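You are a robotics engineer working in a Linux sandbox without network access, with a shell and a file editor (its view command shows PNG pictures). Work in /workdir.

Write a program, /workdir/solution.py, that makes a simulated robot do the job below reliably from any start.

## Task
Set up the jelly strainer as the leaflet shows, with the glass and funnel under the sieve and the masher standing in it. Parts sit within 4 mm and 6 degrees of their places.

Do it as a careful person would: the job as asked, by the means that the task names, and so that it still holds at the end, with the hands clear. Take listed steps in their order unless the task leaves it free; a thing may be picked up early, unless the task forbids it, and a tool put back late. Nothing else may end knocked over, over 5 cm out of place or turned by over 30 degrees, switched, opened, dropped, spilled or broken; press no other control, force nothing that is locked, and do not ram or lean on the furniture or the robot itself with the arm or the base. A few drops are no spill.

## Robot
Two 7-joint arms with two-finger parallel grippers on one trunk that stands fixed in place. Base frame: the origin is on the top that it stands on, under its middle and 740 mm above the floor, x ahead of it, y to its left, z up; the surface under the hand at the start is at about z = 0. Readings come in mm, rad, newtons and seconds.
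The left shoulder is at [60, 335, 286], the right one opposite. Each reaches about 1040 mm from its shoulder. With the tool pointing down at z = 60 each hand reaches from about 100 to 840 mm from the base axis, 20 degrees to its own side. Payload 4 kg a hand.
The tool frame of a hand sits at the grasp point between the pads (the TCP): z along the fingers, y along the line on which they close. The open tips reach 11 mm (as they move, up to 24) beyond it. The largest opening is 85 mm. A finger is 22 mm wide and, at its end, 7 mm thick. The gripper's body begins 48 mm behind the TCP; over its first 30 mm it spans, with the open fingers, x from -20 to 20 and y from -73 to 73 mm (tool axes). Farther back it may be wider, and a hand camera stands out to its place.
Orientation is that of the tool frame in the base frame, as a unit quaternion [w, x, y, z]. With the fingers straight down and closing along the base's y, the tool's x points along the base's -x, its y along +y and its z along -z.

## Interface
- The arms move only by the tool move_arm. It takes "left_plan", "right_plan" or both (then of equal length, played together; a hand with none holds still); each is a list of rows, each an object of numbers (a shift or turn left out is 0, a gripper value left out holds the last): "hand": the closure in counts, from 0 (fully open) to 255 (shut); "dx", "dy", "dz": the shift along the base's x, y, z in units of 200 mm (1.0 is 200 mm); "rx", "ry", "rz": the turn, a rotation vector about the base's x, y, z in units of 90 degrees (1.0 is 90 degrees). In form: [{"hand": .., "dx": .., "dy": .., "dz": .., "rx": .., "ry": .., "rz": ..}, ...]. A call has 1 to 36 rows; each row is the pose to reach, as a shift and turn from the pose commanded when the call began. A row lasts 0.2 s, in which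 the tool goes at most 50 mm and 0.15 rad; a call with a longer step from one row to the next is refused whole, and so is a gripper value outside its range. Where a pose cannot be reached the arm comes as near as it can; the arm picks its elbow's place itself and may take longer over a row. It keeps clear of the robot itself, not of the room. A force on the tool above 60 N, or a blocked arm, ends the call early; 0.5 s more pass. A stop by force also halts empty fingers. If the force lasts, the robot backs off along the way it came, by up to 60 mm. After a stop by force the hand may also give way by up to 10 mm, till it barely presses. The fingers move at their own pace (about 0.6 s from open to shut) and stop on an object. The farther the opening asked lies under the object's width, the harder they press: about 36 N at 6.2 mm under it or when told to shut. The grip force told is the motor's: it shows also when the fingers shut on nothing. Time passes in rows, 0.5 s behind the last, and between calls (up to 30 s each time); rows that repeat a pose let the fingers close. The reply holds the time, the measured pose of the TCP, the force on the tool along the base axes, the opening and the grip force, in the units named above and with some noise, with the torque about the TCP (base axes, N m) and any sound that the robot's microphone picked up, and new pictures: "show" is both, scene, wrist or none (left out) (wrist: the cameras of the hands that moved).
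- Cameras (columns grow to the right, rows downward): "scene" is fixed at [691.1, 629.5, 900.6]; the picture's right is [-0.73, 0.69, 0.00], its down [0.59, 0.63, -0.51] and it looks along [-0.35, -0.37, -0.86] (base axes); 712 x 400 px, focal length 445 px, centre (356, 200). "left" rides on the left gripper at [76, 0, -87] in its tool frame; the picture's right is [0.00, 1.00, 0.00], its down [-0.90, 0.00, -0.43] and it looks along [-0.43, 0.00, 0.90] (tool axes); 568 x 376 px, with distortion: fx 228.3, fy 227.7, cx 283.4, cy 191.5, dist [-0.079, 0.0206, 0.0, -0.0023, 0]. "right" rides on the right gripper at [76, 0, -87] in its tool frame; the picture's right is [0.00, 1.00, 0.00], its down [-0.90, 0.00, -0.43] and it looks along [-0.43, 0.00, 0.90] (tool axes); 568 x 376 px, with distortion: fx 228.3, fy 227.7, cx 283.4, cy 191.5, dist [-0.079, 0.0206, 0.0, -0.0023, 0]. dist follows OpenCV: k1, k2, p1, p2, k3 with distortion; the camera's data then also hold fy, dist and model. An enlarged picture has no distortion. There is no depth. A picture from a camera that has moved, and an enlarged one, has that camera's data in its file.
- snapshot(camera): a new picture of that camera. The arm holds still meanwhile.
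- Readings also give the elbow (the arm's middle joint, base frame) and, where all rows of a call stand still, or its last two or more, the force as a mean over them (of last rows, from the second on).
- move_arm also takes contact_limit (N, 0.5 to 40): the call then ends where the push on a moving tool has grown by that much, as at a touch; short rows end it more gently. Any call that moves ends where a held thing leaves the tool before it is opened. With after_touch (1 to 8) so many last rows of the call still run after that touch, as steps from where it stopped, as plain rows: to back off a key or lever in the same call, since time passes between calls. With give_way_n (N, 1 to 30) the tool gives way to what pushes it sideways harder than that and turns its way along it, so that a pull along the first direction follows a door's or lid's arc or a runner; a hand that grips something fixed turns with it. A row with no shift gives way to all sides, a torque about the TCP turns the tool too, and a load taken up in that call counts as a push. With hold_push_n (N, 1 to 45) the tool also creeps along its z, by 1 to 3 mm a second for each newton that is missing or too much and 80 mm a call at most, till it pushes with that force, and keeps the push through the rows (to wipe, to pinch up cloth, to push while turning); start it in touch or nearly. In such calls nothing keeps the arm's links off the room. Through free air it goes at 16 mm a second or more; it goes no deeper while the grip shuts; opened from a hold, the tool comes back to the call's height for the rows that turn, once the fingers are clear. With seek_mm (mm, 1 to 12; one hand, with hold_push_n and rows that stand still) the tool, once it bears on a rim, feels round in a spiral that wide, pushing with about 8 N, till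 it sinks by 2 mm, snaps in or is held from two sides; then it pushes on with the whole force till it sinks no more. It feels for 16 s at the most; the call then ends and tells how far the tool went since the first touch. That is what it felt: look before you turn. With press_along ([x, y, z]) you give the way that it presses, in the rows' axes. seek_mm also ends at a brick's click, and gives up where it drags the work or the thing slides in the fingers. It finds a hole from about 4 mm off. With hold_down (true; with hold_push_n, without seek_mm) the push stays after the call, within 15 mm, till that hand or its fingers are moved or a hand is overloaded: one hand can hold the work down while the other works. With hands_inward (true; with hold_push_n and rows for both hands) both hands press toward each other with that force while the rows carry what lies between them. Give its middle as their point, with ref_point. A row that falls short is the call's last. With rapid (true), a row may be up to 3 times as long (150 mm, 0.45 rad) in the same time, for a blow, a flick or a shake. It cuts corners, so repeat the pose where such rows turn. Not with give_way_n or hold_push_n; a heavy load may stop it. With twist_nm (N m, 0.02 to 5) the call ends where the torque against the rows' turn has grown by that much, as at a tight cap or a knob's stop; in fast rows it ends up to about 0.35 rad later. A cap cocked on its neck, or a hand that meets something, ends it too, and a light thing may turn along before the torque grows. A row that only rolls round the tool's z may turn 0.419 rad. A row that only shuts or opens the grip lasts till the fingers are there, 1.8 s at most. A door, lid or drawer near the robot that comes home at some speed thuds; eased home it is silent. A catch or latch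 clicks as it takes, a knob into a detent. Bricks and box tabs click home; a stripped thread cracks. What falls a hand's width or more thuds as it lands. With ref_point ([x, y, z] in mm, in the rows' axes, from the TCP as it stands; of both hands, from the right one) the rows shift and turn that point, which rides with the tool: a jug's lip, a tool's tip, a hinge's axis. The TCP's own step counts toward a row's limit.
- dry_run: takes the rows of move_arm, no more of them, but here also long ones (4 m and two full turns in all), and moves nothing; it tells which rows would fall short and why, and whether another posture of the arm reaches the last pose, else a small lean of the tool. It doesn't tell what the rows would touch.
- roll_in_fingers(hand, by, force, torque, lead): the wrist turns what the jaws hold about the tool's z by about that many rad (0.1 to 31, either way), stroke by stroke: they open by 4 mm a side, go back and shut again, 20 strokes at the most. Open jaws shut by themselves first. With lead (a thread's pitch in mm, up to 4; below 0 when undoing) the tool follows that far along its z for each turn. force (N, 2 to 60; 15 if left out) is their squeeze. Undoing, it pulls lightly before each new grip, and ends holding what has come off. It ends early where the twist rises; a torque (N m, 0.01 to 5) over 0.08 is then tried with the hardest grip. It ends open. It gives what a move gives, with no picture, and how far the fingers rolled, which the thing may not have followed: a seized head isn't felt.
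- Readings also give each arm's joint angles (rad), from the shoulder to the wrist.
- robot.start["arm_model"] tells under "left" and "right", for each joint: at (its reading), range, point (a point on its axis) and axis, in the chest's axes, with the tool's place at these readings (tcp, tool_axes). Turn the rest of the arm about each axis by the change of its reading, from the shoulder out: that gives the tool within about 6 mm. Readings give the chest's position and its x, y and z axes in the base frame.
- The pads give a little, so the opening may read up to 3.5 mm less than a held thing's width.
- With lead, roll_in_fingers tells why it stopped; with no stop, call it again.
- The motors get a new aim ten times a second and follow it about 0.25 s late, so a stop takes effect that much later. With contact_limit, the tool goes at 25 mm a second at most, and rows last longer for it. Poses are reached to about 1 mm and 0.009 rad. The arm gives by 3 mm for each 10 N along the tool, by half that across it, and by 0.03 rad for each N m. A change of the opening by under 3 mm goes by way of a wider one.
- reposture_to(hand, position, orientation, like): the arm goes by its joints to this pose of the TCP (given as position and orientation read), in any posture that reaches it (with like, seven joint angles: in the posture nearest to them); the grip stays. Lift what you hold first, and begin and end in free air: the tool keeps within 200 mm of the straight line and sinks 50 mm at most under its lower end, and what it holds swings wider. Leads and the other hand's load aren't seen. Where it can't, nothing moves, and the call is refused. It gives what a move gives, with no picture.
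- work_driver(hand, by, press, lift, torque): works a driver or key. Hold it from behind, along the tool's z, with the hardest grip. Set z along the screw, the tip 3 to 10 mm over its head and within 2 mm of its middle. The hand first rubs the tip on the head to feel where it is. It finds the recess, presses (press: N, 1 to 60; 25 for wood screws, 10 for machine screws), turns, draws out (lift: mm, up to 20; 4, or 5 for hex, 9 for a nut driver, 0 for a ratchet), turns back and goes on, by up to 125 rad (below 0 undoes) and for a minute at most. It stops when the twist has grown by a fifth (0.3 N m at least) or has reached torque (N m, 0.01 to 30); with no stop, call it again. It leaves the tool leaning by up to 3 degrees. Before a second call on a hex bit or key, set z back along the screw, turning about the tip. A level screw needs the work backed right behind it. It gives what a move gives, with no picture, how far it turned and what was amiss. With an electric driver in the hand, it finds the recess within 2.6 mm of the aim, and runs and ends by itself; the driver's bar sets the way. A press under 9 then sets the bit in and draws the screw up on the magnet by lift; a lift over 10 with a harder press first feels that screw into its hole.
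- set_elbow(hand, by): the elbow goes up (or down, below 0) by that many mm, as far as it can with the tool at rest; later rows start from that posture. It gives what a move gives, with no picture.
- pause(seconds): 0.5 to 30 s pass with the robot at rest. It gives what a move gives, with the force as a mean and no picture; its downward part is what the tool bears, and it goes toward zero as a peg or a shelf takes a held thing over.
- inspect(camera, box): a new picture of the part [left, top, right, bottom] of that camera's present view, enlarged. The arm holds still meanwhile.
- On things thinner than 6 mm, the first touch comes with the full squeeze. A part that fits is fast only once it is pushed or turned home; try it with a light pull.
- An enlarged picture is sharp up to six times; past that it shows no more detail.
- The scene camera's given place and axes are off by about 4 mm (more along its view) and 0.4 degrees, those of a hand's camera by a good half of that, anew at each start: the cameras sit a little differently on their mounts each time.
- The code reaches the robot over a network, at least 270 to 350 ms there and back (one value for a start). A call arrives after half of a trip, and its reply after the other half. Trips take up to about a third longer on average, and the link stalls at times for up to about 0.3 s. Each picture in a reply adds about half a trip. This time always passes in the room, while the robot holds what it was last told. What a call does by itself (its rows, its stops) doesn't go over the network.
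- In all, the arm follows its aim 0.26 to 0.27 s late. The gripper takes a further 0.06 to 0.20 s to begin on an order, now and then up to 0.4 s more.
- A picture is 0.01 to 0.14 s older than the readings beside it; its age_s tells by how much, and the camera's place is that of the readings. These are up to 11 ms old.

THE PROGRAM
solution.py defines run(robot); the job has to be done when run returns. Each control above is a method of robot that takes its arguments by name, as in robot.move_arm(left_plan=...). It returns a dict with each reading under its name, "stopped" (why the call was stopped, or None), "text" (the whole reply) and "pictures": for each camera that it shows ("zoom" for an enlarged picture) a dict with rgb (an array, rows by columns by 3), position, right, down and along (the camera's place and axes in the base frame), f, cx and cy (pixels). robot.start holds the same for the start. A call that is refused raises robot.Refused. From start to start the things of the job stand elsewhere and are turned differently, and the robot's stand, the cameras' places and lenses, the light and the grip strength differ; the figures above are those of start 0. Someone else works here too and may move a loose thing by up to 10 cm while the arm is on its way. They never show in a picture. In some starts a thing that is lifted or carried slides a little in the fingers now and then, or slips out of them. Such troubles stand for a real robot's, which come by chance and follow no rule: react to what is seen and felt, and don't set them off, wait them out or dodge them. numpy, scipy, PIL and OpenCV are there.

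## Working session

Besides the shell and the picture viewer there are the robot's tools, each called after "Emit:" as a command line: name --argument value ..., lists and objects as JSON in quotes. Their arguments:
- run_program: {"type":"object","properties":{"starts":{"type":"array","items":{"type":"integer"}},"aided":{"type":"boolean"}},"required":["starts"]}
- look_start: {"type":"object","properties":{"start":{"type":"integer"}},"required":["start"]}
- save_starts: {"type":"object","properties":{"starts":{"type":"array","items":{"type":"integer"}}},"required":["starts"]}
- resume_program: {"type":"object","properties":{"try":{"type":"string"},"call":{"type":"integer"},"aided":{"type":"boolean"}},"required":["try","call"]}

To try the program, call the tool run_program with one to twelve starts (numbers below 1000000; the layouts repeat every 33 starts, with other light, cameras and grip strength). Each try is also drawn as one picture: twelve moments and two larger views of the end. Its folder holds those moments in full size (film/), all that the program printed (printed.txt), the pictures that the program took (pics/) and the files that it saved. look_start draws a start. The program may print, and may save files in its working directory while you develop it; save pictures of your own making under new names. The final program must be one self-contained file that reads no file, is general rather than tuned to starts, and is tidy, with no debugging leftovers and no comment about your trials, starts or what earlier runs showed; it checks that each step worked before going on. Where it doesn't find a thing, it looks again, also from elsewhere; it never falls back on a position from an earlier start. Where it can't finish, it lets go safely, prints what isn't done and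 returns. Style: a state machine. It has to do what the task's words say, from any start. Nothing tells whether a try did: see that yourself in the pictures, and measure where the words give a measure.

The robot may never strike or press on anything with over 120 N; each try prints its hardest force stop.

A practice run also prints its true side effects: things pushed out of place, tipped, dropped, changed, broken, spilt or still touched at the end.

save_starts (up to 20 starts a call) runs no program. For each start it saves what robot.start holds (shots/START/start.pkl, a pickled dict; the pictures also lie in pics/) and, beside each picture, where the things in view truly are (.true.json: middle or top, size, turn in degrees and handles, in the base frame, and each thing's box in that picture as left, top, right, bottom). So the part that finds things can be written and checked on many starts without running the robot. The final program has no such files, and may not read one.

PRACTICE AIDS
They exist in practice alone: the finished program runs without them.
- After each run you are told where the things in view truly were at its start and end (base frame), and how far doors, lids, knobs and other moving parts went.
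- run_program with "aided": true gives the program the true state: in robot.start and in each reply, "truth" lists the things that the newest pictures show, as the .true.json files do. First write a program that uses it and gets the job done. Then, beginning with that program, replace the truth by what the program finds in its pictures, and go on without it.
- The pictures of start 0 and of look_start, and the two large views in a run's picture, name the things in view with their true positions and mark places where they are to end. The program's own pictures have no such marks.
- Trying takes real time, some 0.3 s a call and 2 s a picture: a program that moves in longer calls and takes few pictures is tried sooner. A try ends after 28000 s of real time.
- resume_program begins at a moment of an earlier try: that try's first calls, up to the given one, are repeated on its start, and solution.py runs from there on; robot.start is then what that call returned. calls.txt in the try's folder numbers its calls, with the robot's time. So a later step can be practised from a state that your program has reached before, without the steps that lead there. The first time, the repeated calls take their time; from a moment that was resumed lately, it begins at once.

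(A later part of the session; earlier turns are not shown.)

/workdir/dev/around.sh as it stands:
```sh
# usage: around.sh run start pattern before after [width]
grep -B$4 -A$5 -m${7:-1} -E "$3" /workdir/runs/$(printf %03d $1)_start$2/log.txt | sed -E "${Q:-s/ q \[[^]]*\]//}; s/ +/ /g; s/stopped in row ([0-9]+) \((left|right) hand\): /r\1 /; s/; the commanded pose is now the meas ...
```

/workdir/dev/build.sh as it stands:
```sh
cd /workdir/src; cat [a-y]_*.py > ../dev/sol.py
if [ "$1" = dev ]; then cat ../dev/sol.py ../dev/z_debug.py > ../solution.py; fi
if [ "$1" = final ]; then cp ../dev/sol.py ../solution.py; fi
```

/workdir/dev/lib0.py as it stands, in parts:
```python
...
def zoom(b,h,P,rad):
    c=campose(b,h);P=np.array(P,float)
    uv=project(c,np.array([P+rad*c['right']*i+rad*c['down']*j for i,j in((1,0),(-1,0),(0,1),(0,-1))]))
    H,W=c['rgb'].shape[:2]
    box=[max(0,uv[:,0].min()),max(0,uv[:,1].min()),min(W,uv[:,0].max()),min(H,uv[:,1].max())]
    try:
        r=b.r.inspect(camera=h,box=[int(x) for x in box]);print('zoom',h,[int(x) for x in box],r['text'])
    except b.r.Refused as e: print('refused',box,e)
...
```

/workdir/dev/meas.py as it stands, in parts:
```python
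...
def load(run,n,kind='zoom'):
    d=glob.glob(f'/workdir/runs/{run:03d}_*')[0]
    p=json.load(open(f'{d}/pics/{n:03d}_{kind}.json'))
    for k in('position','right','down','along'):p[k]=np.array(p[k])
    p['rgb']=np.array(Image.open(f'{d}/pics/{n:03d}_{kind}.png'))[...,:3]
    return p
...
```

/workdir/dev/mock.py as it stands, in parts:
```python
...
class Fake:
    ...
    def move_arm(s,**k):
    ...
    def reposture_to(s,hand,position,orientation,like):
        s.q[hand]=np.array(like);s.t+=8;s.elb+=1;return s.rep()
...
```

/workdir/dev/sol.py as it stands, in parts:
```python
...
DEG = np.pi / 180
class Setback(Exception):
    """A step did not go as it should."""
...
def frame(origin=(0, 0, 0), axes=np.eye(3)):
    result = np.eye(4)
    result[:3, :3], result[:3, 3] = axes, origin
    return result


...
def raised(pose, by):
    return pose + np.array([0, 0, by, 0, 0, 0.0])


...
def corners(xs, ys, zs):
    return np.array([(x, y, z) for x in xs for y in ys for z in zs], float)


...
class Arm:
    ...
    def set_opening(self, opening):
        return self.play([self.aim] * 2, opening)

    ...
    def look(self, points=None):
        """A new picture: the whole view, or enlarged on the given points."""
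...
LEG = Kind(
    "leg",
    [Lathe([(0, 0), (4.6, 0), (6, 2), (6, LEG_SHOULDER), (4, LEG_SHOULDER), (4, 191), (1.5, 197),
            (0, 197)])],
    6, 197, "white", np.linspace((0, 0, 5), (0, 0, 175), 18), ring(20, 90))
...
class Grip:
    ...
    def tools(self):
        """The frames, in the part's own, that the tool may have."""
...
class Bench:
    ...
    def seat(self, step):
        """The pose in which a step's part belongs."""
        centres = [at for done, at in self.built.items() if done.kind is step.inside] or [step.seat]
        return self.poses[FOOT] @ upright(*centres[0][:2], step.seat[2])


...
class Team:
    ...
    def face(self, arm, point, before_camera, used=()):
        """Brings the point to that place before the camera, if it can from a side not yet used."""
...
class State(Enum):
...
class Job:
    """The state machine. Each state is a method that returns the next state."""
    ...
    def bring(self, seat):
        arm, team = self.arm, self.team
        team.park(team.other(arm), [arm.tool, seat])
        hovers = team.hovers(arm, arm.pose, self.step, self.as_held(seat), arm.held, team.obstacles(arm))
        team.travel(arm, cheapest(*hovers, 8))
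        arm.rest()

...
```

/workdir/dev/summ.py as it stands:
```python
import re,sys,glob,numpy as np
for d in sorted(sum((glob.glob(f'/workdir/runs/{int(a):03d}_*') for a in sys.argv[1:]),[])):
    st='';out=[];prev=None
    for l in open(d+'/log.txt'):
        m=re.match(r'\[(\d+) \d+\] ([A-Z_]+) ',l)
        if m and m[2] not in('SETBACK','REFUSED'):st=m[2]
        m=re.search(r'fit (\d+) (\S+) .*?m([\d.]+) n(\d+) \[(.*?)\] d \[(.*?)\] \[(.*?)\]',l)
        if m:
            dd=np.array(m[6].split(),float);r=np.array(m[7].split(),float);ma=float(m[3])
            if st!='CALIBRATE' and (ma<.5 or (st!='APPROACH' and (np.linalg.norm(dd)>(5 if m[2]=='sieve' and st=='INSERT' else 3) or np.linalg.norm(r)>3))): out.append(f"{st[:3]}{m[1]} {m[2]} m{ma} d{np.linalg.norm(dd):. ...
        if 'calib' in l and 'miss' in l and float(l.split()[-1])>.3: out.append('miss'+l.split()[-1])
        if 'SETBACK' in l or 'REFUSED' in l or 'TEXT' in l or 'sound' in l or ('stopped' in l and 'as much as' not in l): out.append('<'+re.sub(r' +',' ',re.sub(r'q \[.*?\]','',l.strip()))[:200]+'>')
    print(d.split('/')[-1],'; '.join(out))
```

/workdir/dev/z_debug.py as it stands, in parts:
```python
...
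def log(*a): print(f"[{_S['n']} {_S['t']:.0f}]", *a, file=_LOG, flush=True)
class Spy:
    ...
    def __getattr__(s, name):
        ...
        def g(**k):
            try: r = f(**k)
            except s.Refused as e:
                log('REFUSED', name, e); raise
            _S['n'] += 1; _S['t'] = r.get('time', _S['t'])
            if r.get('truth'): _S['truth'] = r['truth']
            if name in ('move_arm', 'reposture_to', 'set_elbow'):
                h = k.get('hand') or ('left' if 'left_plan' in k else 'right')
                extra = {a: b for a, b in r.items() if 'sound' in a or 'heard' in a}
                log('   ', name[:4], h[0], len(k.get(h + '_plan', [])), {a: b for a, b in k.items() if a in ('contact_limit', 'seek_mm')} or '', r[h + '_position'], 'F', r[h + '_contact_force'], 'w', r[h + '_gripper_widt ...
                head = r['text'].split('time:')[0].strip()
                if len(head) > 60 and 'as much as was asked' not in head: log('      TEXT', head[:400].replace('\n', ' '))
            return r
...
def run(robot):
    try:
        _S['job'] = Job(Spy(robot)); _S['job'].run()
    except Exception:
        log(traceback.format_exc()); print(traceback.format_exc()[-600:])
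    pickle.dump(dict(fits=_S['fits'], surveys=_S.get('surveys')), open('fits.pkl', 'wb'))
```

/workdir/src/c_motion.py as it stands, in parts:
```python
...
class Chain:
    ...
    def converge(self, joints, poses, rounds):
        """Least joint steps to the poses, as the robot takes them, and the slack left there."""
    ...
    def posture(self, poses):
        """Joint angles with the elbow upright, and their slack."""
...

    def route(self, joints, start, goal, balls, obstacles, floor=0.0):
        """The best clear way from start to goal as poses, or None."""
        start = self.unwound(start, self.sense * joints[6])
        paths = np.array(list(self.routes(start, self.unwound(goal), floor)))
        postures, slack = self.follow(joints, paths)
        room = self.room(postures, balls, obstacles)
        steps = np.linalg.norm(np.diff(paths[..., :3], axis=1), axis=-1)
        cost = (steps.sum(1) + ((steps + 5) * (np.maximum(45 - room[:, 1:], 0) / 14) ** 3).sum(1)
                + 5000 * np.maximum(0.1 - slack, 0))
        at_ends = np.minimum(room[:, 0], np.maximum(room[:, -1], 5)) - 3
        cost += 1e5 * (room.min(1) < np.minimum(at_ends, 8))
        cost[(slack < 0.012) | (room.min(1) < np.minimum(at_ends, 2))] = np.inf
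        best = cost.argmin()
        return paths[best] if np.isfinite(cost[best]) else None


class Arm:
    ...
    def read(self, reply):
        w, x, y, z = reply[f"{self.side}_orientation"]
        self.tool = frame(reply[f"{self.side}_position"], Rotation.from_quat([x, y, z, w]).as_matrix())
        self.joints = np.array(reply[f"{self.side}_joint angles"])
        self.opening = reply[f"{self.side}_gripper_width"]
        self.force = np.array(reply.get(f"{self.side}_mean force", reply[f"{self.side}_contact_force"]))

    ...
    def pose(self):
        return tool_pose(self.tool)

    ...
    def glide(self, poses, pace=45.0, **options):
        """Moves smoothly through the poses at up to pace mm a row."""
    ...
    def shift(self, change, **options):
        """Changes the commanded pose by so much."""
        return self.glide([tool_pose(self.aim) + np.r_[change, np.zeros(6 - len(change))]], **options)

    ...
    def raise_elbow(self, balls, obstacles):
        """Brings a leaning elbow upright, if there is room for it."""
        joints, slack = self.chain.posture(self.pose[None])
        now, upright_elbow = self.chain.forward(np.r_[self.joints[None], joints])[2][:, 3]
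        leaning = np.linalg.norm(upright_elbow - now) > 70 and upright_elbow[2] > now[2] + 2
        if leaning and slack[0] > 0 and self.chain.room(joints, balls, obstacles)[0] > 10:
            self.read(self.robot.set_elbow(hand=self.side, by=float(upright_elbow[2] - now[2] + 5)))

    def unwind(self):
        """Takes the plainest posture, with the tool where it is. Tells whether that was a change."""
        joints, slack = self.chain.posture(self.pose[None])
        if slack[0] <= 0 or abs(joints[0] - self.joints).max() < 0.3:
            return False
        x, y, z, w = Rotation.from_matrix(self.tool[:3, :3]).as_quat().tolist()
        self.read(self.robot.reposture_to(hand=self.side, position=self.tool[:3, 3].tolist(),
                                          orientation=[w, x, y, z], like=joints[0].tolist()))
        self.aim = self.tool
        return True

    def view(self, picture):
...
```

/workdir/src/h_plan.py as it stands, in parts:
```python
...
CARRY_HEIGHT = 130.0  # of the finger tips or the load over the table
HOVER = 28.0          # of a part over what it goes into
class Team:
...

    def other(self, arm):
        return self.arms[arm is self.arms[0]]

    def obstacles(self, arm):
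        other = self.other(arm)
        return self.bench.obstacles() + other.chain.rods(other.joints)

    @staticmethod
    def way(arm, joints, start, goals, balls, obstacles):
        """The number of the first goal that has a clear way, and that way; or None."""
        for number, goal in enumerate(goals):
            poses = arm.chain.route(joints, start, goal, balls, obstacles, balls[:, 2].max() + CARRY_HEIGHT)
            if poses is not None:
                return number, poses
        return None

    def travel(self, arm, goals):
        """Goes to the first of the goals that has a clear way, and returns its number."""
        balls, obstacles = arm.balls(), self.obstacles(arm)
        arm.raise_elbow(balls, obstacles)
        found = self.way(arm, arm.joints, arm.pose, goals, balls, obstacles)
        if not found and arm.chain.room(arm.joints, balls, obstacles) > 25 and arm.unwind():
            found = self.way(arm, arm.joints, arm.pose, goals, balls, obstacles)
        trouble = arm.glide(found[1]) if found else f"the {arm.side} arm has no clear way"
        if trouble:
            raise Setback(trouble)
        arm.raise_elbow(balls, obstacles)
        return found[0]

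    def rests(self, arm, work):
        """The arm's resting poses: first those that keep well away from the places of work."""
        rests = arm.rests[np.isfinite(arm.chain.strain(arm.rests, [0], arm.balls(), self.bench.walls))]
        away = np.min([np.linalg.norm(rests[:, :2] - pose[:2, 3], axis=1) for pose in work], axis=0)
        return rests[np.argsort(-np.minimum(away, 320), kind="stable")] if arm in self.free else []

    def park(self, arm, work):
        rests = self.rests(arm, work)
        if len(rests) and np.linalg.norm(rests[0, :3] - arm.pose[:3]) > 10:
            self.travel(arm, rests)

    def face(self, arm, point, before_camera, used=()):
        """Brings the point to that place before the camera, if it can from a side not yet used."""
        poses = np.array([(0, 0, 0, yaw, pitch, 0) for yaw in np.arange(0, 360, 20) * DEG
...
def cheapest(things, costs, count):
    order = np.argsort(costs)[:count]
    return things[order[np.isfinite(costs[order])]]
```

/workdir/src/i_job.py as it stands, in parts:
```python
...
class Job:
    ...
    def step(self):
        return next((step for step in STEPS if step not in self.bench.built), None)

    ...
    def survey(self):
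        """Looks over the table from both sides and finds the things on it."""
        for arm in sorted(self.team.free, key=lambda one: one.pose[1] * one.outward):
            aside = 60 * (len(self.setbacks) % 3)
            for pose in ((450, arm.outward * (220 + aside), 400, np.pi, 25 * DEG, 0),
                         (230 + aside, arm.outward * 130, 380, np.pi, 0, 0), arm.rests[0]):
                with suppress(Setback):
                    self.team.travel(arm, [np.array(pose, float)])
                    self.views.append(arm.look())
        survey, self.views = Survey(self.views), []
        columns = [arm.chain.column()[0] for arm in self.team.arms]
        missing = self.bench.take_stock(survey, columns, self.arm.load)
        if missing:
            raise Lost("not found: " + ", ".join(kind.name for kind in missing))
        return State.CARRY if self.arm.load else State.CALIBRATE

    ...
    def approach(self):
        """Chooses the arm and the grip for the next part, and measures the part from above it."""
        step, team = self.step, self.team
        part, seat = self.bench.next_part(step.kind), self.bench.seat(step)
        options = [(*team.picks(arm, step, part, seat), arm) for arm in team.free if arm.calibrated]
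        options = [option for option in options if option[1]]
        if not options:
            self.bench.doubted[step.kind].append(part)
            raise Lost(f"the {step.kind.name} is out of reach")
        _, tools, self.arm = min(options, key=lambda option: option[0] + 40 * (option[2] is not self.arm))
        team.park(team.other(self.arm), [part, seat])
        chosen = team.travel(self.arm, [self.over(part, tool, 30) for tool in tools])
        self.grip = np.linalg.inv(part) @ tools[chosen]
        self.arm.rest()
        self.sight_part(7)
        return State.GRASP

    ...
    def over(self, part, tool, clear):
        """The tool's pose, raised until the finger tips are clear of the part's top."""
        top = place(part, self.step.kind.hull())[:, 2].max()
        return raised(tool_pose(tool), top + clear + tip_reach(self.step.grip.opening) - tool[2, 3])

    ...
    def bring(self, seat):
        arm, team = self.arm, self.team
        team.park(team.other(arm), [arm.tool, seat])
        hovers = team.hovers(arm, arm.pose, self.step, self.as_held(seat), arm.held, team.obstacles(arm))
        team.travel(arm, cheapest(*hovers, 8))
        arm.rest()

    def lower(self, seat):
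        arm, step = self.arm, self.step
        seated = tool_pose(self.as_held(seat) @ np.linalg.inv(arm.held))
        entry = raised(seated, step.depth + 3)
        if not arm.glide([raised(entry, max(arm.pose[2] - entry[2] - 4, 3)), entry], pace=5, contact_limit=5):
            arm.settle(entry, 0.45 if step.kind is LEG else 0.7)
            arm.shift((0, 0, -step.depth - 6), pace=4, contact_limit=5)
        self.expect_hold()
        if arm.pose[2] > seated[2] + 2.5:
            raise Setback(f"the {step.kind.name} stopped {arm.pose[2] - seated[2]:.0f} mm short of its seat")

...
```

```bash
cd /workdir; python - <<'E'
p='src/c_motion.py';s=open(p).read()
s=s.replace('''    def route(self, joints, start, goal, balls, obstacles, floor=0.0):
        """The best clear way from start to goal as poses, or None."""
''','''    def route(self, joints, start, goal, balls, obstacles, floor, sink):
        """The best clear way to the goal after which the tool can still sink by so much, or None."""
''')
s=s.replace('''                + 5000 * np.maximum(0.1 - slack, 0))
''','''                + 5000 * np.maximum(0.1 - slack, 0) + 500 * (abs(postures[:, -1, 2]) > 1.5))
        cost[self.converge(postures[:, -1], raised(paths[:, -1], -sink), 4)[1] < 0.03] = np.inf
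''')
s=s.replace('''        if leaning and slack[0] > 0 and self.chain.room(joints, balls, obstacles)[0] > 10:
''','''        if leaning and abs(self.joints[2]) < 1.5 and slack[0] > 0 and self.chain.room(joints, balls, obstacles)[0] > 10:
''')
s=s.replace('''    def unwind(self):
        """Takes the plainest posture, with the tool where it is. Tells whether that was a change."""
        joints, slack = self.chain.posture(self.pose[None])
        if slack[0] <= 0 or abs(joints[0] - self.joints).max() < 0.3:
            return False
        x, y, z, w = Rotation.from_matrix(self.tool[:3, :3]).as_quat().tolist()
        self.read(self.robot.reposture_to(hand=self.side, position=self.tool[:3, 3].tolist(),
                                          orientation=[w, x, y, z], like=joints[0].tolist()))
        self.aim = self.tool
        return True
''','''    def unwind(self, balls, obstacles):
        """Takes the plainest posture for the tool's present pose, if there is room for it."""
        joints, slack = self.chain.posture(self.pose[None])
        room = self.chain.room(np.linspace(self.joints, joints[0], 20), balls, obstacles)
        if slack[0] > 0 and abs(joints[0] - self.joints).max() > 0.3 and room.min() > 25:
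            x, y, z, w = Rotation.from_matrix(self.tool[:3, :3]).as_quat().tolist()
            self.read(self.robot.reposture_to(hand=self.side, position=self.tool[:3, 3].tolist(),
                                              orientation=[w, x, y, z], like=joints[0].tolist()))
            self.aim = self.tool
''')
open(p,'w').write(s)
p='src/h_plan.py';s=open(p).read()
a=s.index("    @staticmethod\n    def way");b=s.index("    def rests(")
s=s[:a]+'''    @staticmethod
    def way(arm, joints, start, goals, balls, obstacles, sink=0.0):
        """The number of the first goal that has a clear way, and that way; or None."""
        for number, goal in enumerate(goals):
            poses = arm.chain.route(joints, start, goal, balls, obstacles, balls[:, 2].max() + CARRY_HEIGHT, sink)
            if poses is not None:
                return number, poses
        return None

    def travel(self, arm, goals, sink=0.0, detour=True):
        """Goes to the first of the goals that has a clear way, and returns its number.

        If none has, it goes by way of a resting pose, where it takes a plainer posture.
        """
        balls, obstacles = arm.balls(), self.obstacles(arm)
        arm.raise_elbow(balls, obstacles)
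        found = self.way(arm, arm.joints, arm.pose, goals, balls, obstacles, sink)
        if not found and detour and len(goals):
            self.travel(arm, self.rests(arm, [frame(goals[0][:3])]), detour=False)
            arm.unwind(balls, obstacles)
            return self.travel(arm, goals, sink, detour=False)
        trouble = arm.glide(found[1]) if found else f"the {arm.side} arm has no clear way"
        if trouble:
            raise Setback(trouble)
        arm.raise_elbow(balls, obstacles)
        return found[0]

'''+s[b:]
open(p,'w').write(s)
p='src/i_job.py';s=open(p).read()
s=s.replace("self.team.travel(arm, [np.array(pose, float)])","self.team.travel(arm, [np.array(pose, float)], detour=False)")
s=s.replace("""        chosen = team.travel(self.arm, [self.over(part, tool, 30) for tool in tools])
""","""        goals = [self.over(part, tool, 30) for tool in tools]
        chosen = team.travel(self.arm, goals, goals[0][2] - tools[0][2, 3])
""")
s=s.replace("team.travel(arm, cheapest(*hovers, 8))","team.travel(arm, cheapest(*hovers, 8), self.step.depth + HOVER)")
s=s.replace("arm.shift((0, 0, -step.depth - 6), pace=4, contact_limit=5)","arm.shift((0, 0, -step.depth - 5), pace=4, contact_limit=10)")
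open(p,'w').write(s)
p='dev/z_debug.py';s=open(p).read()
s=s.replace("""                extra = {a: b for a, b in r.items() if 'sound' in a or 'heard' in a}
""","""                extra = {a: b for a, b in r.items() if a not in s.start and a not in ('stopped', 'text', 'truth') and 'mean' not in a}
                if name == 'move_arm':
                    row = k[h + '_plan'][-1]; aim = _S['job'].team.arms[h == 'right'].aim[:3, 3] + 200 * np.array([row['dx'], row['dy'], row['dz']])
                    _S.setdefault('moves', []).append((_S['n'], h, len(k[h + '_plan']), k.get('contact_limit'), r['stopped'], aim, r[h + '_position'], r['text']))
""")
s=s.replace("surveys=_S.get('surveys'))","surveys=_S.get('surveys'), moves=_S.get('moves'))")
open(p,'w').write(s)
E
sh dev/build.sh dev; cd dev; OMP_NUM_THREADS=1 timeout 560 python mock.py 0 2 8 4 32 2>&1 | cut -c1-170
```

```text
2/0 r r-12 l l-12 l l r r t357 e12 cpu33 sl0.03 
8/0 r r-12 l l l l r r t344 e9 cpu32 sl0.04 
4/0 r r r l l l r-12 r t315 e2 cpu37 sl0.04 
32/0 r r l l l l l12 r t325 e4 cpu37 sl0.05 
```

Emit:
run_program --starts '[28,31,36,1,8,9,12,19]' --aided true

```text
start 28: the program ran to its end; ended at 472 s after 234 calls; force stops 0; side effects: none; picture: runs/016_start28/film.png
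truly, at the start (base frame, mm): strainer foot middle [416.0, 111.0, 24.0], turned -55.0 degrees; strainer leg middle [646.0, 295.0, 107.0], turned -121.0 degrees; strainer leg middle [620.0, 252.0, 107.0], turned -121.0 degrees; strainer leg middle [594.0, 209.0, 107.0], turned -121.0 degrees; jelly glass middle [297.0, 429.0, 39.0], turned -45.0 degrees; jam funnel middle [538.0, 601.0, 23.0], turned -149.0 degrees; sieve hoop middle [162.0, 217.0, 8.0], turned -52.0 degrees; cone sieve middle [311.0, -85.0, 42.0], turned 19.0 degrees; wooden masher middle [341.0, 295.0, 61.0], turned 24.0 degrees; leaflet middle [691.0, 78.0, 133.0], turned -134.0 degrees; windfall quince middle [337.0, -303.0, 42.0], turned -135.0 degrees; leg block middle [620.0, 252.0, 19.0], turned -121.0 degrees; windfall quince middle [219.0, -305.0, 42.0], turned -35.0 degrees
truly, at the end (base frame, mm): strainer foot middle [416.0, 111.0, 24.0], turned -55.0 degrees; strainer leg middle [422.0, 41.0, 112.0], turned -130.0 degrees; strainer leg middle [352.0, 141.0, 112.0], turned -121.0 degrees; strainer leg middle [473.0, 150.0, 112.0], turned -121.0 degrees; jelly glass middle [416.0, 111.0, 52.0], turned -49.0 degrees; jam funnel middle [417.0, 111.0, 100.0], turned -150.0 degrees; sieve hoop middle [427.0, 118.0, 199.0], turned -55.0 degrees; cone sieve middle [417.0, 108.0, 180.0], turned 19.0 degrees; wooden masher middle [416.0, 109.0, 203.0], turned 27.0 degrees; windfall quince middle [337.0, -303.0, 42.0], turned -135.0 degrees; windfall quince middle [219.0, -305.0, 42.0], turned -35.0 degrees; windfall quince middle [295.0, -405.0, 37.0], turned -85.0 degrees
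The strainer is set up.

start 31: the program ran to its end; ended at 454 s after 216 calls; force stops 0; side effects: none; picture: runs/016_start31/film.png
truly, at the start (base frame, mm): strainer foot middle [311.0, 336.0, 24.0], turned 34.0 degrees; strainer leg middle [691.0, 301.0, 107.0], turned -156.0 degrees; strainer leg middle [645.0, 281.0, 107.0], turned -156.0 degrees; strainer leg middle [599.0, 261.0, 107.0], turned -156.0 degrees; jelly glass middle [403.0, 201.0, 39.0], turned -126.0 degrees; jam funnel middle [511.0, 474.0, 23.0], turned -133.0 degrees; sieve hoop middle [140.0, 95.0, 8.0], turned -139.0 degrees; cone sieve middle [264.0, -14.0, 42.0], turned 51.0 degrees; wooden masher middle [444.0, 43.0, 61.0], turned 144.0 degrees; leaflet middle [680.0, -5.0, 133.0], turned -134.0 degrees; leg block middle [645.0, 281.0, 19.0], turned -156.0 degrees; windfall quince middle [337.0, -303.0, 42.0], turned -135.0 degrees
truly, at the end (base frame, mm): strainer foot middle [311.0, 336.0, 24.0], turned 34.0 degrees; strainer leg middle [280.0, 273.0, 112.0], turned -156.0 degrees; strainer leg middle [272.0, 394.0, 112.0], turned -156.0 degrees; jelly glass middle [311.0, 336.0, 52.0], turned -126.0 degrees; jam funnel middle [311.0, 335.0, 100.0], turned -133.0 degrees; sieve hoop middle [323.0, 336.0, 199.0], turned -87.0 degrees; cone sieve middle [310.0, 335.0, 180.0], turned 50.0 degrees; wooden masher middle [310.0, 336.0, 203.0], turned 144.0 degrees; windfall quince middle [337.0, -303.0, 42.0], turned -135.0 degrees; windfall quince middle [219.0, -305.0, 42.0], turned -35.0 degrees; windfall quince middle [295.0, -405.0, 37.0], turned -85.0 degrees
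The strainer is set up.

start 36: the program ran to its end; ended at 354 s after 175 calls; force stops 0; side effects: none; picture: runs/016_start36/film.png
truly, at the start (base frame, mm): strainer foot middle [265.0, -291.0, 24.0], turned -84.0 degrees; strainer leg middle [304.0, -43.0, 107.0], turned -87.0 degrees; strainer leg middle [306.0, -93.0, 107.0], turned -87.0 degrees; strainer leg middle [309.0, -143.0, 107.0], turned -87.0 degrees; jelly glass middle [63.0, -105.0, 39.0], turned 119.0 degrees; jam funnel middle [299.0, 58.0, 23.0], turned 83.0 degrees; sieve hoop middle [185.0, -554.0, 8.0], turned 44.0 degrees; cone sieve middle [440.0, -592.0, 42.0], turned 37.0 degrees; wooden masher middle [455.0, -174.0, 61.0], turned -79.0 degrees; stewing pan middle [580.0, 205.0, 46.0], turned 75.0 degrees; leaflet middle [644.0, -267.0, 133.0], turned -96.0 degrees; windfall quince middle [603.0, -726.0, 42.0], turned -90.0 degrees; windfall quince middle [521.0, -811.0, 42.0], turned 10.0 degrees
truly, at the end (base frame, mm): strainer foot middle [265.0, -291.0, 24.0], turned -84.0 degrees; strainer leg middle [237.0, -355.0, 112.0], turned -87.0 degrees; strainer leg middle [223.0, -234.0, 112.0], turned -27.0 degrees; strainer leg middle [335.0, -283.0, 112.0], turned -87.0 degrees; jelly glass middle [265.0, -291.0, 52.0], turned 73.0 degrees; jam funnel middle [264.0, -290.0, 100.0], turned 84.0 degrees; sieve hoop middle [258.0, -281.0, 199.0], turned 36.0 degrees; cone sieve middle [267.0, -291.0, 180.0], turned 36.0 degrees; wooden masher middle [267.0, -291.0, 203.0], turned -79.0 degrees; stewing pan middle [580.0, 205.0, 46.0], turned 75.0 degrees
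The strainer is set up.

start 1: the program ran to its end; ended at 505 s after 243 calls; force stops 0; side effects: none; picture: runs/016_start1/film.png
truly, at the start (base frame, mm): strainer foot middle [363.0, 84.0, 24.0], turned 88.0 degrees; strainer leg middle [313.0, 320.0, 107.0], turned -91.0 degrees; strainer leg middle [312.0, 270.0, 107.0], turned -91.0 degrees; strainer leg middle [311.0, 220.0, 107.0], turned -91.0 degrees; jelly glass middle [428.0, 304.0, 39.0], turned 148.0 degrees; jam funnel middle [200.0, 315.0, 23.0], turned 19.0 degrees; sieve hoop middle [164.0, -120.0, 8.0], turned -3.0 degrees; cone sieve middle [383.0, -205.0, 42.0], turned -101.0 degrees; wooden masher middle [94.0, 79.0, 61.0], turned 52.0 degrees; stewing pan middle [580.0, 605.0, 46.0], turned 75.0 degrees; leaflet middle [635.0, 137.0, 133.0], turned -91.0 degrees; leg block middle [312.0, 270.0, 19.0], turned -91.0 degrees
truly, at the end (base frame, mm): strainer foot middle [363.0, 84.0, 24.0], turned 88.0 degrees; strainer leg middle [293.0, 87.0, 112.0], turned -91.0 degrees; strainer leg middle [401.0, 144.0, 112.0], turned -91.0 degrees; strainer leg middle [396.0, 22.0, 112.0], turned -91.0 degrees; jelly glass middle [364.0, 85.0, 52.0], turned 147.0 degrees; jam funnel middle [365.0, 86.0, 100.0], turned 18.0 degrees; sieve hoop middle [371.0, 95.0, 199.0], turned -32.0 degrees; cone sieve middle [363.0, 86.0, 180.0], turned -102.0 degrees; wooden masher middle [362.0, 85.0, 203.0], turned 52.0 degrees; leg block middle [312.0, 270.0, 19.0], turned -91.0 degrees; windfall quince middle [521.0, -411.0, 42.0], turned 10.0 degrees
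The strainer is set up.

start 8: the program ran to its end; ended at 308 s after 126 calls; force stops 0; side effects: none; picture: runs/016_start8/film.png
truly, at the start (base frame, mm): strainer foot middle [230.0, -27.0, 24.0], turned -94.0 degrees; strainer leg middle [284.0, 286.0, 107.0], turned -81.0 degrees; strainer leg middle [292.0, 236.0, 107.0], turned -81.0 degrees; strainer leg middle [300.0, 187.0, 107.0], turned -81.0 degrees; jelly glass middle [381.0, -55.0, 39.0], turned -127.0 degrees; jam funnel middle [69.0, 186.0, 23.0], turned -139.0 degrees; sieve hoop middle [212.0, -309.0, 8.0], turned 99.0 degrees; cone sieve middle [417.0, -224.0, 42.0], turned 162.0 degrees; wooden masher middle [451.0, 57.0, 61.0], turned -19.0 degrees; windfall quince middle [603.0, -426.0, 42.0], turned -90.0 degrees; windfall quince middle [521.0, -511.0, 42.0], turned 10.0 degrees; leg block middle [292.0, 236.0, 19.0], turned -81.0 degrees; leaflet middle [650.0, -31.0, 133.0], turned -97.0 degrees; windfall quince middle [645.0, -528.0, 37.0], turned -40.0 degrees
truly, at the end (base frame, mm): strainer foot middle [278.0, -66.0, 24.0], turned -109.0 degrees; strainer leg middle [284.0, 286.0, 107.0], turned -81.0 degrees; strainer leg middle [292.0, 236.0, 107.0], turned -81.0 degrees; strainer leg middle [300.0, 187.0, 107.0], turned -81.0 degrees; jelly glass middle [231.0, -210.0, 27.0], turned -93.0 degrees; jam funnel middle [69.0, 186.0, 23.0], turned -139.0 degrees; sieve hoop middle [212.0, -309.0, 8.0], turned 99.0 degrees; cone sieve middle [417.0, -224.0, 42.0], turned 162.0 degrees; wooden masher middle [451.0, 57.0, 61.0], turned -19.0 degrees; leg block middle [292.0, 236.0, 19.0], turned -81.0 degrees
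carry: stopped in row 9 (right hand): the held thing left the tool; the commanded pose is now the measured one
approach: the glass is not where it was
approach: the glass is not where it was
approach: the glass is not where it was
approach: the glass is not where it was
Not in place: glass, funnel, leg, leg, leg, hoop, sieve, masher

start 9: the program ran to its end; ended at 481 s after 240 calls; force stops 0; side effects: none; picture: runs/016_start9/film.png
truly, at the start (base frame, mm): strainer foot middle [229.0, 105.0, 24.0], turned -85.0 degrees; strainer leg middle [330.0, 352.0, 107.0], turned -103.0 degrees; strainer leg middle [319.0, 303.0, 107.0], turned -103.0 degrees; strainer leg middle [307.0, 255.0, 107.0], turned -103.0 degrees; jelly glass middle [458.0, 85.0, 39.0], turned 163.0 degrees; jam funnel middle [160.0, 411.0, 23.0], turned 166.0 degrees; sieve hoop middle [148.0, -140.0, 8.0], turned 12.0 degrees; cone sieve middle [293.0, -317.0, 42.0], turned 127.0 degrees; wooden masher middle [287.0, -94.0, 61.0], turned 118.0 degrees; leg block middle [319.0, 304.0, 19.0], turned -103.0 degrees; leaflet middle [651.0, 117.0, 133.0], turned -96.0 degrees
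truly, at the end (base frame, mm): strainer foot middle [229.0, 105.0, 24.0], turned -85.0 degrees; strainer leg middle [199.0, 42.0, 112.0], turned -103.0 degrees; strainer leg middle [188.0, 163.0, 112.0], turned -104.0 degrees; strainer leg middle [298.0, 112.0, 112.0], turned -133.0 degrees; jelly glass middle [228.0, 104.0, 52.0], turned 164.0 degrees; jam funnel middle [228.0, 103.0, 100.0], turned 165.0 degrees; sieve hoop middle [221.0, 115.0, 199.0], turned 35.0 degrees; cone sieve middle [228.0, 106.0, 180.0], turned 128.0 degrees; wooden masher middle [227.0, 106.0, 203.0], turned 118.0 degrees; leg block middle [319.0, 304.0, 19.0], turned -103.0 degrees; windfall quince middle [521.0, -411.0, 42.0], turned 10.0 degrees
insert: the funnel stopped 13 mm short of its seat
The strainer is set up.

start 12: the program ran to its end; ended at 518 s after 252 calls; force stops 0; side effects: none; picture: runs/016_start12/film.png
truly, at the start (base frame, mm): strainer foot middle [277.0, 119.0, 24.0], turned -95.0 degrees; strainer leg middle [368.0, 381.0, 107.0], turned -96.0 degrees; strainer leg middle [363.0, 331.0, 107.0], turned -96.0 degrees; strainer leg middle [358.0, 282.0, 107.0], turned -96.0 degrees; jelly glass middle [205.0, 263.0, 39.0], turned -71.0 degrees; jam funnel middle [148.0, 423.0, 23.0], turned 98.0 degrees; sieve hoop middle [156.0, -116.0, 8.0], turned -85.0 degrees; cone sieve middle [324.0, -226.0, 42.0], turned 152.0 degrees; wooden masher middle [459.0, 228.0, 61.0], turned -67.0 degrees; stewing pan middle [580.0, 605.0, 46.0], turned 75.0 degrees; leg block middle [363.0, 331.0, 19.0], turned -96.0 degrees; leaflet middle [646.0, 151.0, 133.0], turned -93.0 degrees
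truly, at the end (base frame, mm): strainer foot middle [277.0, 119.0, 24.0], turned -95.0 degrees; strainer leg middle [237.0, 62.0, 112.0], turned -99.0 degrees; strainer leg middle [248.0, 182.0, 112.0], turned -96.0 degrees; strainer leg middle [347.0, 112.0, 112.0], turned -105.0 degrees; jelly glass middle [277.0, 119.0, 52.0], turned -71.0 degrees; jam funnel middle [277.0, 118.0, 100.0], turned 104.0 degrees; sieve hoop middle [290.0, 117.0, 199.0], turned -95.0 degrees; cone sieve middle [277.0, 118.0, 180.0], turned 156.0 degrees; wooden masher middle [278.0, 119.0, 203.0], turned -67.0 degrees; leg block middle [363.0, 331.0, 19.0], turned -96.0 degrees; windfall quince middle [521.0, -411.0, 42.0], turned 10.0 degrees
The strainer is set up.

start 19: the program ran to its end; ended at 485 s after 247 calls; force stops 0; side effects: none; picture: runs/016_start19/film.png
truly, at the start (base frame, mm): strainer foot middle [233.0, 9.0, 24.0], turned -97.0 degrees; strainer leg middle [361.0, 255.0, 107.0], turned -100.0 degrees; strainer leg middle [352.0, 206.0, 107.0], turned -100.0 degrees; strainer leg middle [343.0, 157.0, 107.0], turned -100.0 degrees; jelly glass middle [56.0, 162.0, 39.0], turned 11.0 degrees; jam funnel middle [213.0, 335.0, 23.0], turned -43.0 degrees; sieve hoop middle [207.0, -243.0, 8.0], turned 71.0 degrees; cone sieve middle [425.0, -222.0, 42.0], turned -165.0 degrees; wooden masher middle [446.0, 3.0, 61.0], turned 118.0 degrees; leg block middle [352.0, 206.0, 19.0], turned -100.0 degrees; leaflet middle [617.0, 81.0, 133.0], turned -85.0 degrees; stewing pan middle [580.0, 505.0, 46.0], turned 75.0 degrees; windfall quince middle [603.0, -426.0, 42.0], turned -90.0 degrees; windfall quince middle [521.0, -511.0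, 42.0], turned 10.0 degrees
truly, at the end (base frame, mm): strainer foot middle [233.0, 9.0, 24.0], turned -97.0 degrees; strainer leg middle [190.0, -46.0, 112.0], turned -100.0 degrees; strainer leg middle [206.0, 74.0, 112.0], turned -100.0 degrees; strainer leg middle [302.0, 0.0, 112.0], turned -100.0 degrees; jelly glass middle [232.0, 10.0, 52.0], turned 11.0 degrees; jam funnel middle [232.0, 10.0, 100.0], turned -44.0 degrees; sieve hoop middle [228.0, 21.0, 199.0], turned 23.0 degrees; cone sieve middle [233.0, 9.0, 180.0], turned -164.0 degrees; wooden masher middle [234.0, 8.0, 203.0], turned 118.0 degrees; leg block middle [352.0, 206.0, 19.0], turned -100.0 degrees
approach: the sieve is not where it was
The strainer is set up.
```

```bash
cd /workdir; python dev/summ.py 16 | cut -c1-500; sh dev/around.sh 16 8 "left the tool" 6 24 170; python - <<'E'
import pickle
for m in pickle.load(open('/workdir/runs/016_start8/fits.pkl','rb'))['moves']:
    if m[4] and 'left the' in m[4]: print(m[-1][:300], '...', m[-1][-300:])
E
```

```text
016_start1 
016_start12 GRA18 funnel m0.49 d1.1 r0.0; INS44 sieve m0.68 d6.4 r2.7
016_start19 APP42 sieve m0.05 d11.9 r0.0; <[188 371] SETBACK the sieve is not where it was>
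016_start28 
016_start31 APP22 leg m0.44 d4.9 r0.4; INS44 sieve m0.77 d5.4 r2.5
016_start36 GRA12 funnel m0.48 d0.3 r0.0
016_start8 <[43 113] move r 9 [230.1, -25.6, 104.5] F [-0.1, -1.8, 0.0] w 0.1 19.9 stopped in row 9 (right hand): the held thing left the tool; the commanded pose is now the measured one {"right joints allow a tu>; <[43 113] SETBACK stopped in row 9 (right hand): the held thing left the tool; the commanded pose is now the measured one>; APP14 glass m0.16 d8.4 r0.0; <[64 163] SETBACK the glass is not where it was>; APP15 glass m0.11 d10.2 r0.0; <[84 209] SETBACK the glass is not where it was>; AP
016_start9 <[79 173] SETBACK the funnel stopped 13 mm short of its seat>; INS21 funnel m0.65 d3.0 r3.8; CHE23 funnel m0.76 d3.1 r0.1
[38 103] move r 2 cl6 [379.7 -54.2 96.1] F [0.1 -0.1 0.5] w 80.0 0.0 {"right joints allow a turn about the tool's z of": [6.283 -1.745]}
[39 106] move r 11 cl4 [379.4 -54.4 49.9] F [0.5 -0.1 -0.1] w 80.0 0.1 {"right joints allow a turn about the tool's z of": [6.283 -1.745]}
[40 106] fit 13 glass m0.60 n233 [380.1 -54.32 0. ] d [-0.12 -0.04 0. ] [0. 0. 0.] lean 0.0 ('T' [381.0 -55.0] [0.0 78.0])
[41 108] move r 2 [379.6 -54.5 49.9] F [0.1 -0.2 -0.3] w 52.8 32.7 {"right joints allow a turn about the tool's z of": [6.283 -1.745]}
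[42 110] move r 4 [379.1 -55.2 70.4] F [-0.5 0.3 -0.9] w 52.8 32.9 {"right joints allow a turn about the tool's z of": [6.283 -1.745]}
[42 110] CARRY glass 
[43 113] move r 9 [230.1 -25.6 104.5] F [-0.1 -1.8 0.0] w 0.1 19.9 r9 the held thing left the tool {"right joints allow a turn about the tool's z of": [6.109 -2.269] 'sto
[43 113] SETBACK r9 the held thing left the tool
[43 113] RECOVER glass 
[44 115] move r 2 [230.2 -25.6 104.2] F [-0.1 -0.2 0.1] w 80.1 0.1 {"right joints allow a turn about the tool's z of": [6.109 -2.269]}
[45 117] move r 6 [230.7 -25.8 184.4] F [0.3 -0.7 0.1] w 80.1 0.0 {"right joints allow a turn about the tool's z of": [5.934 -2.269]}
[46 118] move r 2 [230.7 -25.7 184.2] F [0.6 -0.4 -0.5] w 85.0 0.0 {"right joints allow a turn about the tool's z of": [5.934 -2.269]}
[46 118] SURVEY glass 
[47 125] move r 27 [449.9 -280.2 400.7] F [1.1 -0.5 -0.1] w 85.0 0.2 {"right joints allow a turn about the tool's z of": [2.967 -3.316]}
[49 128] move r 6 [287.9 -128.8 380.3] F [-0.5 -0.1 -0.8] w 85.0 0.1 {"right joints allow a turn about the tool's z of": [2.269 -3.665]}
[51 131] move r 6 [289.5 -330.3 400.1] F [0.1 0.6 0.2] w 85.0 0.1 {"right joints allow a turn about the tool's z of": [4.363 -4.363]}
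[53 133] move l 5 [448.2 278.6 400.6] F [-0.3 -0.4 0.3] w 85.3 0.0 {"left joints allow a turn about the tool's z of": [3.316 -2.793]}
[55 136] move l 6 [290.6 130.5 379.9] F [-0.4 0.2 -0.3] w 85.3 0.1 {"left joints allow a turn about the tool's z of": [3.665 -2.269]}
[57 139] move l 6 [288.7 330.6 400.0] F [-0.7 -0.2 1.0] w 85.3 0.0 {"left joints allow a turn about the tool's z of": [4.363 -3.142]}
[58 139] stock {'foot': (279 -66 -18) 'hoop': (225 -306 -51) 'funnel': (68 185 0) 'leg block': (293 232 100) 'sieve': (417 -223 0) 'masher': (453 58 0) 'leaflet': (650 -3
[58 139] CALIBRATE glass 
[58 139] APPROACH glass 
[59 153] move r 10 [138.1 -546.1 400.3] F [0.2 0.2 0.2] w 85.0 0.0 {"right joints allow a turn about the tool's z of": [2.967 -4.363]}
[60 155] set_ r 0 [138.5 -545.7 400.3] F [0.1 0.4 -0.3] w 85.0 0.0 
[61 160] move l 15 [242.9 -208.6 122.8] F [-1.4 0.1 0.6] w 85.3 0.1 {"left joints allow a turn about the tool's z of": [3.142 -4.189]}
[62 162] set_ l 0 [242.8 -208.4 123.3] F [0.1 0.0 0.0] w 85.3 0.0 
[64 163] fit 14 glass m0.16 n209 [ 237.87 -214.67 0. ] d [-6.21 -5.73 0. ] [0. 0. 0.] lean 0.0 ('T' [231.0 -210.0] [-9.0 63.0])
[64 163] SETBACK the glass is not where it was
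[64 163] RECOVER glass 
[65 165] move l 2 [242.8 -208.4 123.1] F [0.2 0.5 0.5] w 85.3 0.1 {"left joints allow a turn about the tool's z of": [3.142 -4.189]}
[66 167] move l 6 [242.4 -209.8 202.1] F [0.2 0.4 0.7] w 85.3 0.0 {"left joints allow a turn about the tool's z of": [2.967 -4.189]}
time: 113.0
left_position: [289.0, 329.9, 401.5]
left_orientation: [-0.001, 1.0, 0.001, -0.001]
left_contact_force: [0.0, 0.2, 0.2]
left_ft_torque: [0.02, 0.01, 0.04]
left_gripper_width: 85.3
left_grip_force: 0.0
left_joint angles: [0.213, -0.209, 0.159, 1.737, 0.035, 1.614, -0.058]
left_elbow: [-22 ... ght_elbow: [195.4, -208.8, 667.2]
right joints allow a turn about the tool's z of: [6.109, -2.269]
chest position: [0.2, 0.1, 285.8]
chest axes: [[1.0, 0.0, 0.0], [0.0, 1.0, 0.0], [0.0, 0.0, 1.0]]
stopped in row 9 (right hand): the held thing left the tool; the commanded pose is now the measured one
```

View /workdir/runs/016_start8/film.png

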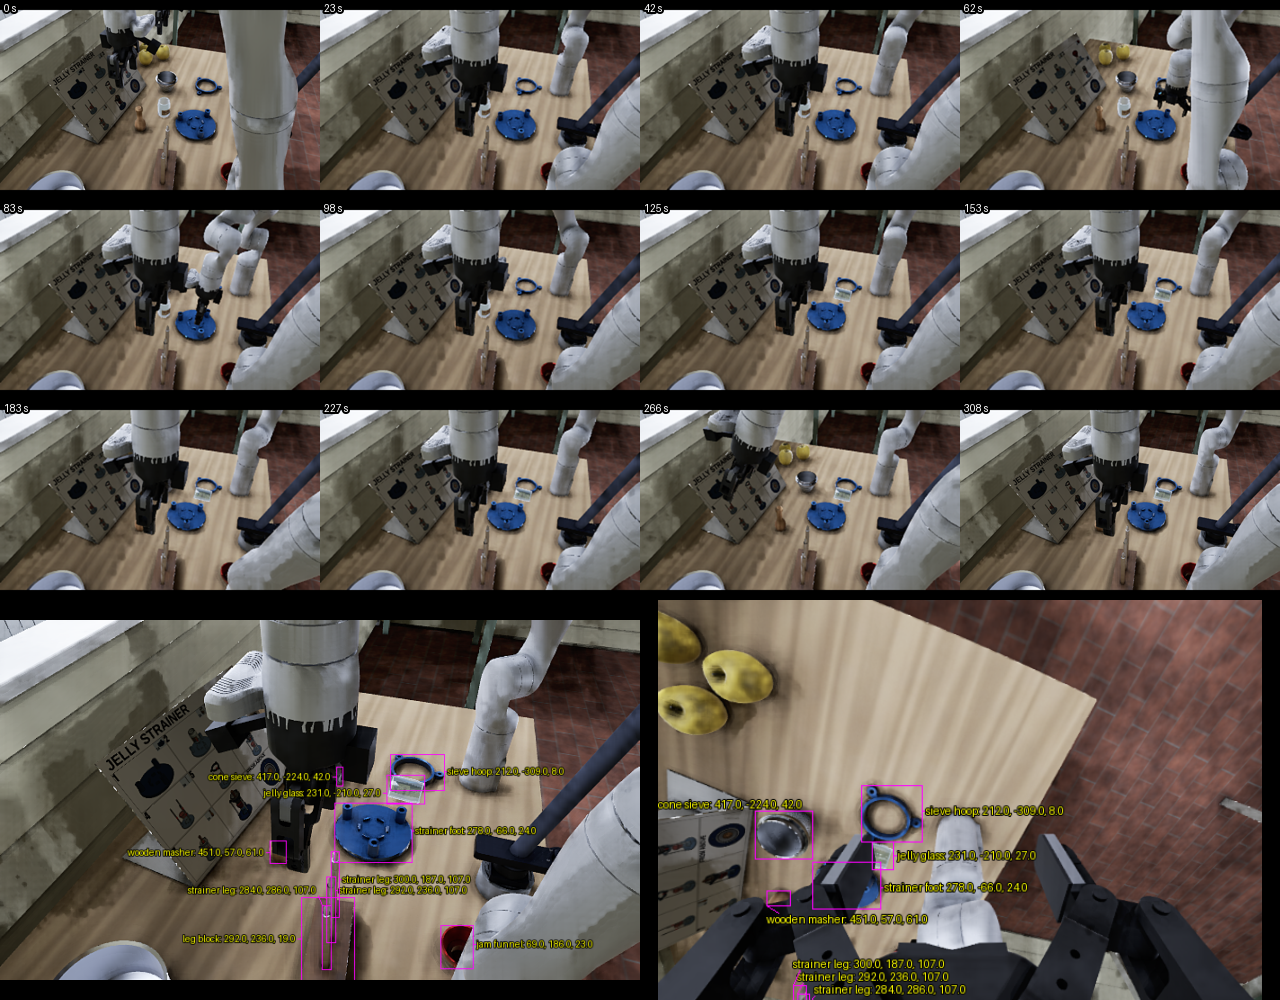

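```bash
cd /workdir; python - <<'E'
import pickle,glob,numpy as np
np.set_printoptions(precision=2,suppress=True)
P=[];A={}
for d in glob.glob('runs/016_*'):
    M=pickle.load(open(d+'/fits.pkl','rb'))['moves']
    for a,b in zip(M,M[1:]):
        if a[1]!=b[1] or a[4] or b[4]: continue
        ea,eb=np.array(a[6])-a[5],np.array(b[6])-b[5];mv=b[5]-a[5]
        key='still' if np.linalg.norm(mv)<.01 else 'settle' if b[3]==6 else 'slow' if b[3] else 'fast'
        A.setdefault(key,[]).append((ea,eb,mv,a[3]==6))
for k,v in A.items():
    ea,eb,mv,s=(np.array(x) for x in zip(*v))
    print(k,len(v),'std',eb.std(0),'mean',eb.mean(0),'corr',[round(np.corrcoef(ea[:,i],eb[:,i])[0,1],2) for i in range(3)],'diff',(eb-ea).std(0))
    if k=='settle':
        for i in range(3):
            X=np.c_[ea[:,i],mv[:,i]];c=np.linalg.lstsq(X,eb[:,i],rcond=None)[0];print('  ',c,(eb[:,i]-X@c).std().round(2))
    if k=='slow': print('  after settle',s.sum(),eb[s].std(0),(eb-ea)[s].std(0))
E
sed -i "s/and 'mean' not in a}/and 'mean' not in a and 'allow' not in a and 'stopped' not in a}/" dev/z_debug.py
```

```text
fast 387 std [1.03 1.07 1.02] mean [-0.3   0.18  0.1 ] corr [np.float64(0.27), np.float64(0.42), np.float64(0.33)] diff [1.14 1.07 1.21]
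settle 267 std [0.61 0.84 0.71] mean [0.01 0.35 0.06] corr [np.float64(0.58), np.float64(0.8), np.float64(0.61)] diff [0.61 0.57 0.66]
   [0.52 0.04] 0.49
   [0.87 0.2 ] 0.49
   [0.67 0.16] 0.55
slow 167 std [0.53 0.77 1.2 ] mean [-0.04  0.28  0.58] corr [np.float64(0.21), np.float64(0.6), np.float64(0.26)] diff [0.96 0.84 1.3 ]
  after settle 80 [0.5  0.83 1.32] [0.68 0.71 1.3 ]
still 175 std [0.68 0.8  1.18] mean [-0.02  0.28  0.56] corr [np.float64(0.94), np.float64(0.97), np.float64(0.92)] diff [0.23 0.2  0.49]
```

```bash
cd /workdir; cat > dev/z_drop.py <<'E'

# ---- development: let parts go in mid-carry to practise the recovery
import os
_dice = np.random.default_rng()
def _let_go(self):
    arm = self.arm; play = arm.play
    def short(tools, opening=None, **o):
        del arm.play
        k = int(_dice.integers(1, min(len(tools), 30)))
        rows = []
        for tool in tools[:k + 3]:
            rows.append(dict(zip(("dx", "dy", "dz", "rx", "ry", "rz"), np.r_[(tool[:3, 3] - arm.aim[:3, 3]) / 200, Rotation.from_matrix(tool[:3, :3] @ arm.aim[:3, :3].T).as_rotvec() / (np.pi / 2)].tolist())))
        rows[k]['hand'] = max(0, int(255 * (1 - (arm.opening + 5) / 85)))
        log('DROP', self.step.kind.name, k, len(tools), tools[k][:3, 3])
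        arm.read(arm.robot.move_arm(**{arm.side + '_plan': rows})); arm.aim = tool
        arm.set_opening(0)
        return 'the held thing left the tool'
    arm.play = short
E
cat > dev/z_explore.py <<'E'
def _carry(self):
    arm, step, team = self.arm, self.step, self.team
    _let_go(self)
    with suppress(Setback): self.bring(self.bench.seat(step))
    arm.load = None; arm.set_opening(max(arm.opening + 8, step.grip.opening)); arm.shift((0, 0, 60), pace=20); arm.set_opening(85)
    views = []; seen = {}
    for a in sorted(team.free, key=lambda one: one.pose[1] * one.outward):
        for pose in ((450, a.outward * 220, 400, np.pi, 25 * DEG, 0), (230, a.outward * 130, 380, np.pi, 0, 0), a.rests[0]):
            with suppress(Setback):
                team.travel(a, [np.array(pose, float)], detour=False); views.append(a.look())
                for t in _S['truth']:
                    if t['name'].endswith(step.kind.name) and not (step.kind is LEG and abs(t['centre'][2] - 107) < 1.5): seen[tuple(np.round(t['centre'], -1))] = t
    new = [t for c, t in seen.items() if c not in _S.setdefault('old', set())]; _S['old'] |= set(seen)
    ser = lambda vs: [(v.picture, v.camera, v.tool, v.opening) for v in vs]
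    rec = dict(name=step.kind.name, wide=ser(views), poses={k.name: p for k, p in self.bench.poses.items()}, stocked=list(self.bench.stocked))
    if new:
        t = new[-1]; c = np.array(t['centre']); a = min(team.free, key=lambda one: np.linalg.norm(one.chain.shoulder[:2] + (250, 0) - c[:2])); near = []; zoom = []
        for bc in ((0, -30, 300), (40, -30, 260), (-40, -30, 260)):
            with suppress(Setback):
                if team.face(a, c, bc, near): near.append(a.look()); zoom.append(a.look(c + corners((-1, 1), (-1, 1), (-.3, .3)) * (max(step.kind.radius, step.kind.height / 2) + 15)))
        t = min([u for u in _S['truth'] if u['name'] == t['name']] + [t], key=lambda u: np.linalg.norm(u['centre'] - c) + 30 * (u is t))
        rec.update(near=ser(near), zoom=ser(zoom), truth=t); log('FELL', t)
    _S.setdefault('recs', []).append(rec); pickle.dump(_S['recs'], open('drops.pkl', 'wb'))
    self.bench.built[step] = step.seat; self.setbacks.clear()
    return State.APPROACH if self.step else State.FINISH
Job.carry = _carry
E
cat >> dev/build.sh <<'E'
if [ "$1" = explore ]; then cat ../dev/sol.py ../dev/z_debug.py ../dev/z_drop.py ../dev/z_explore.py > ../solution.py; fi
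E
sh dev/build.sh explore
```

```text
(no output)
```

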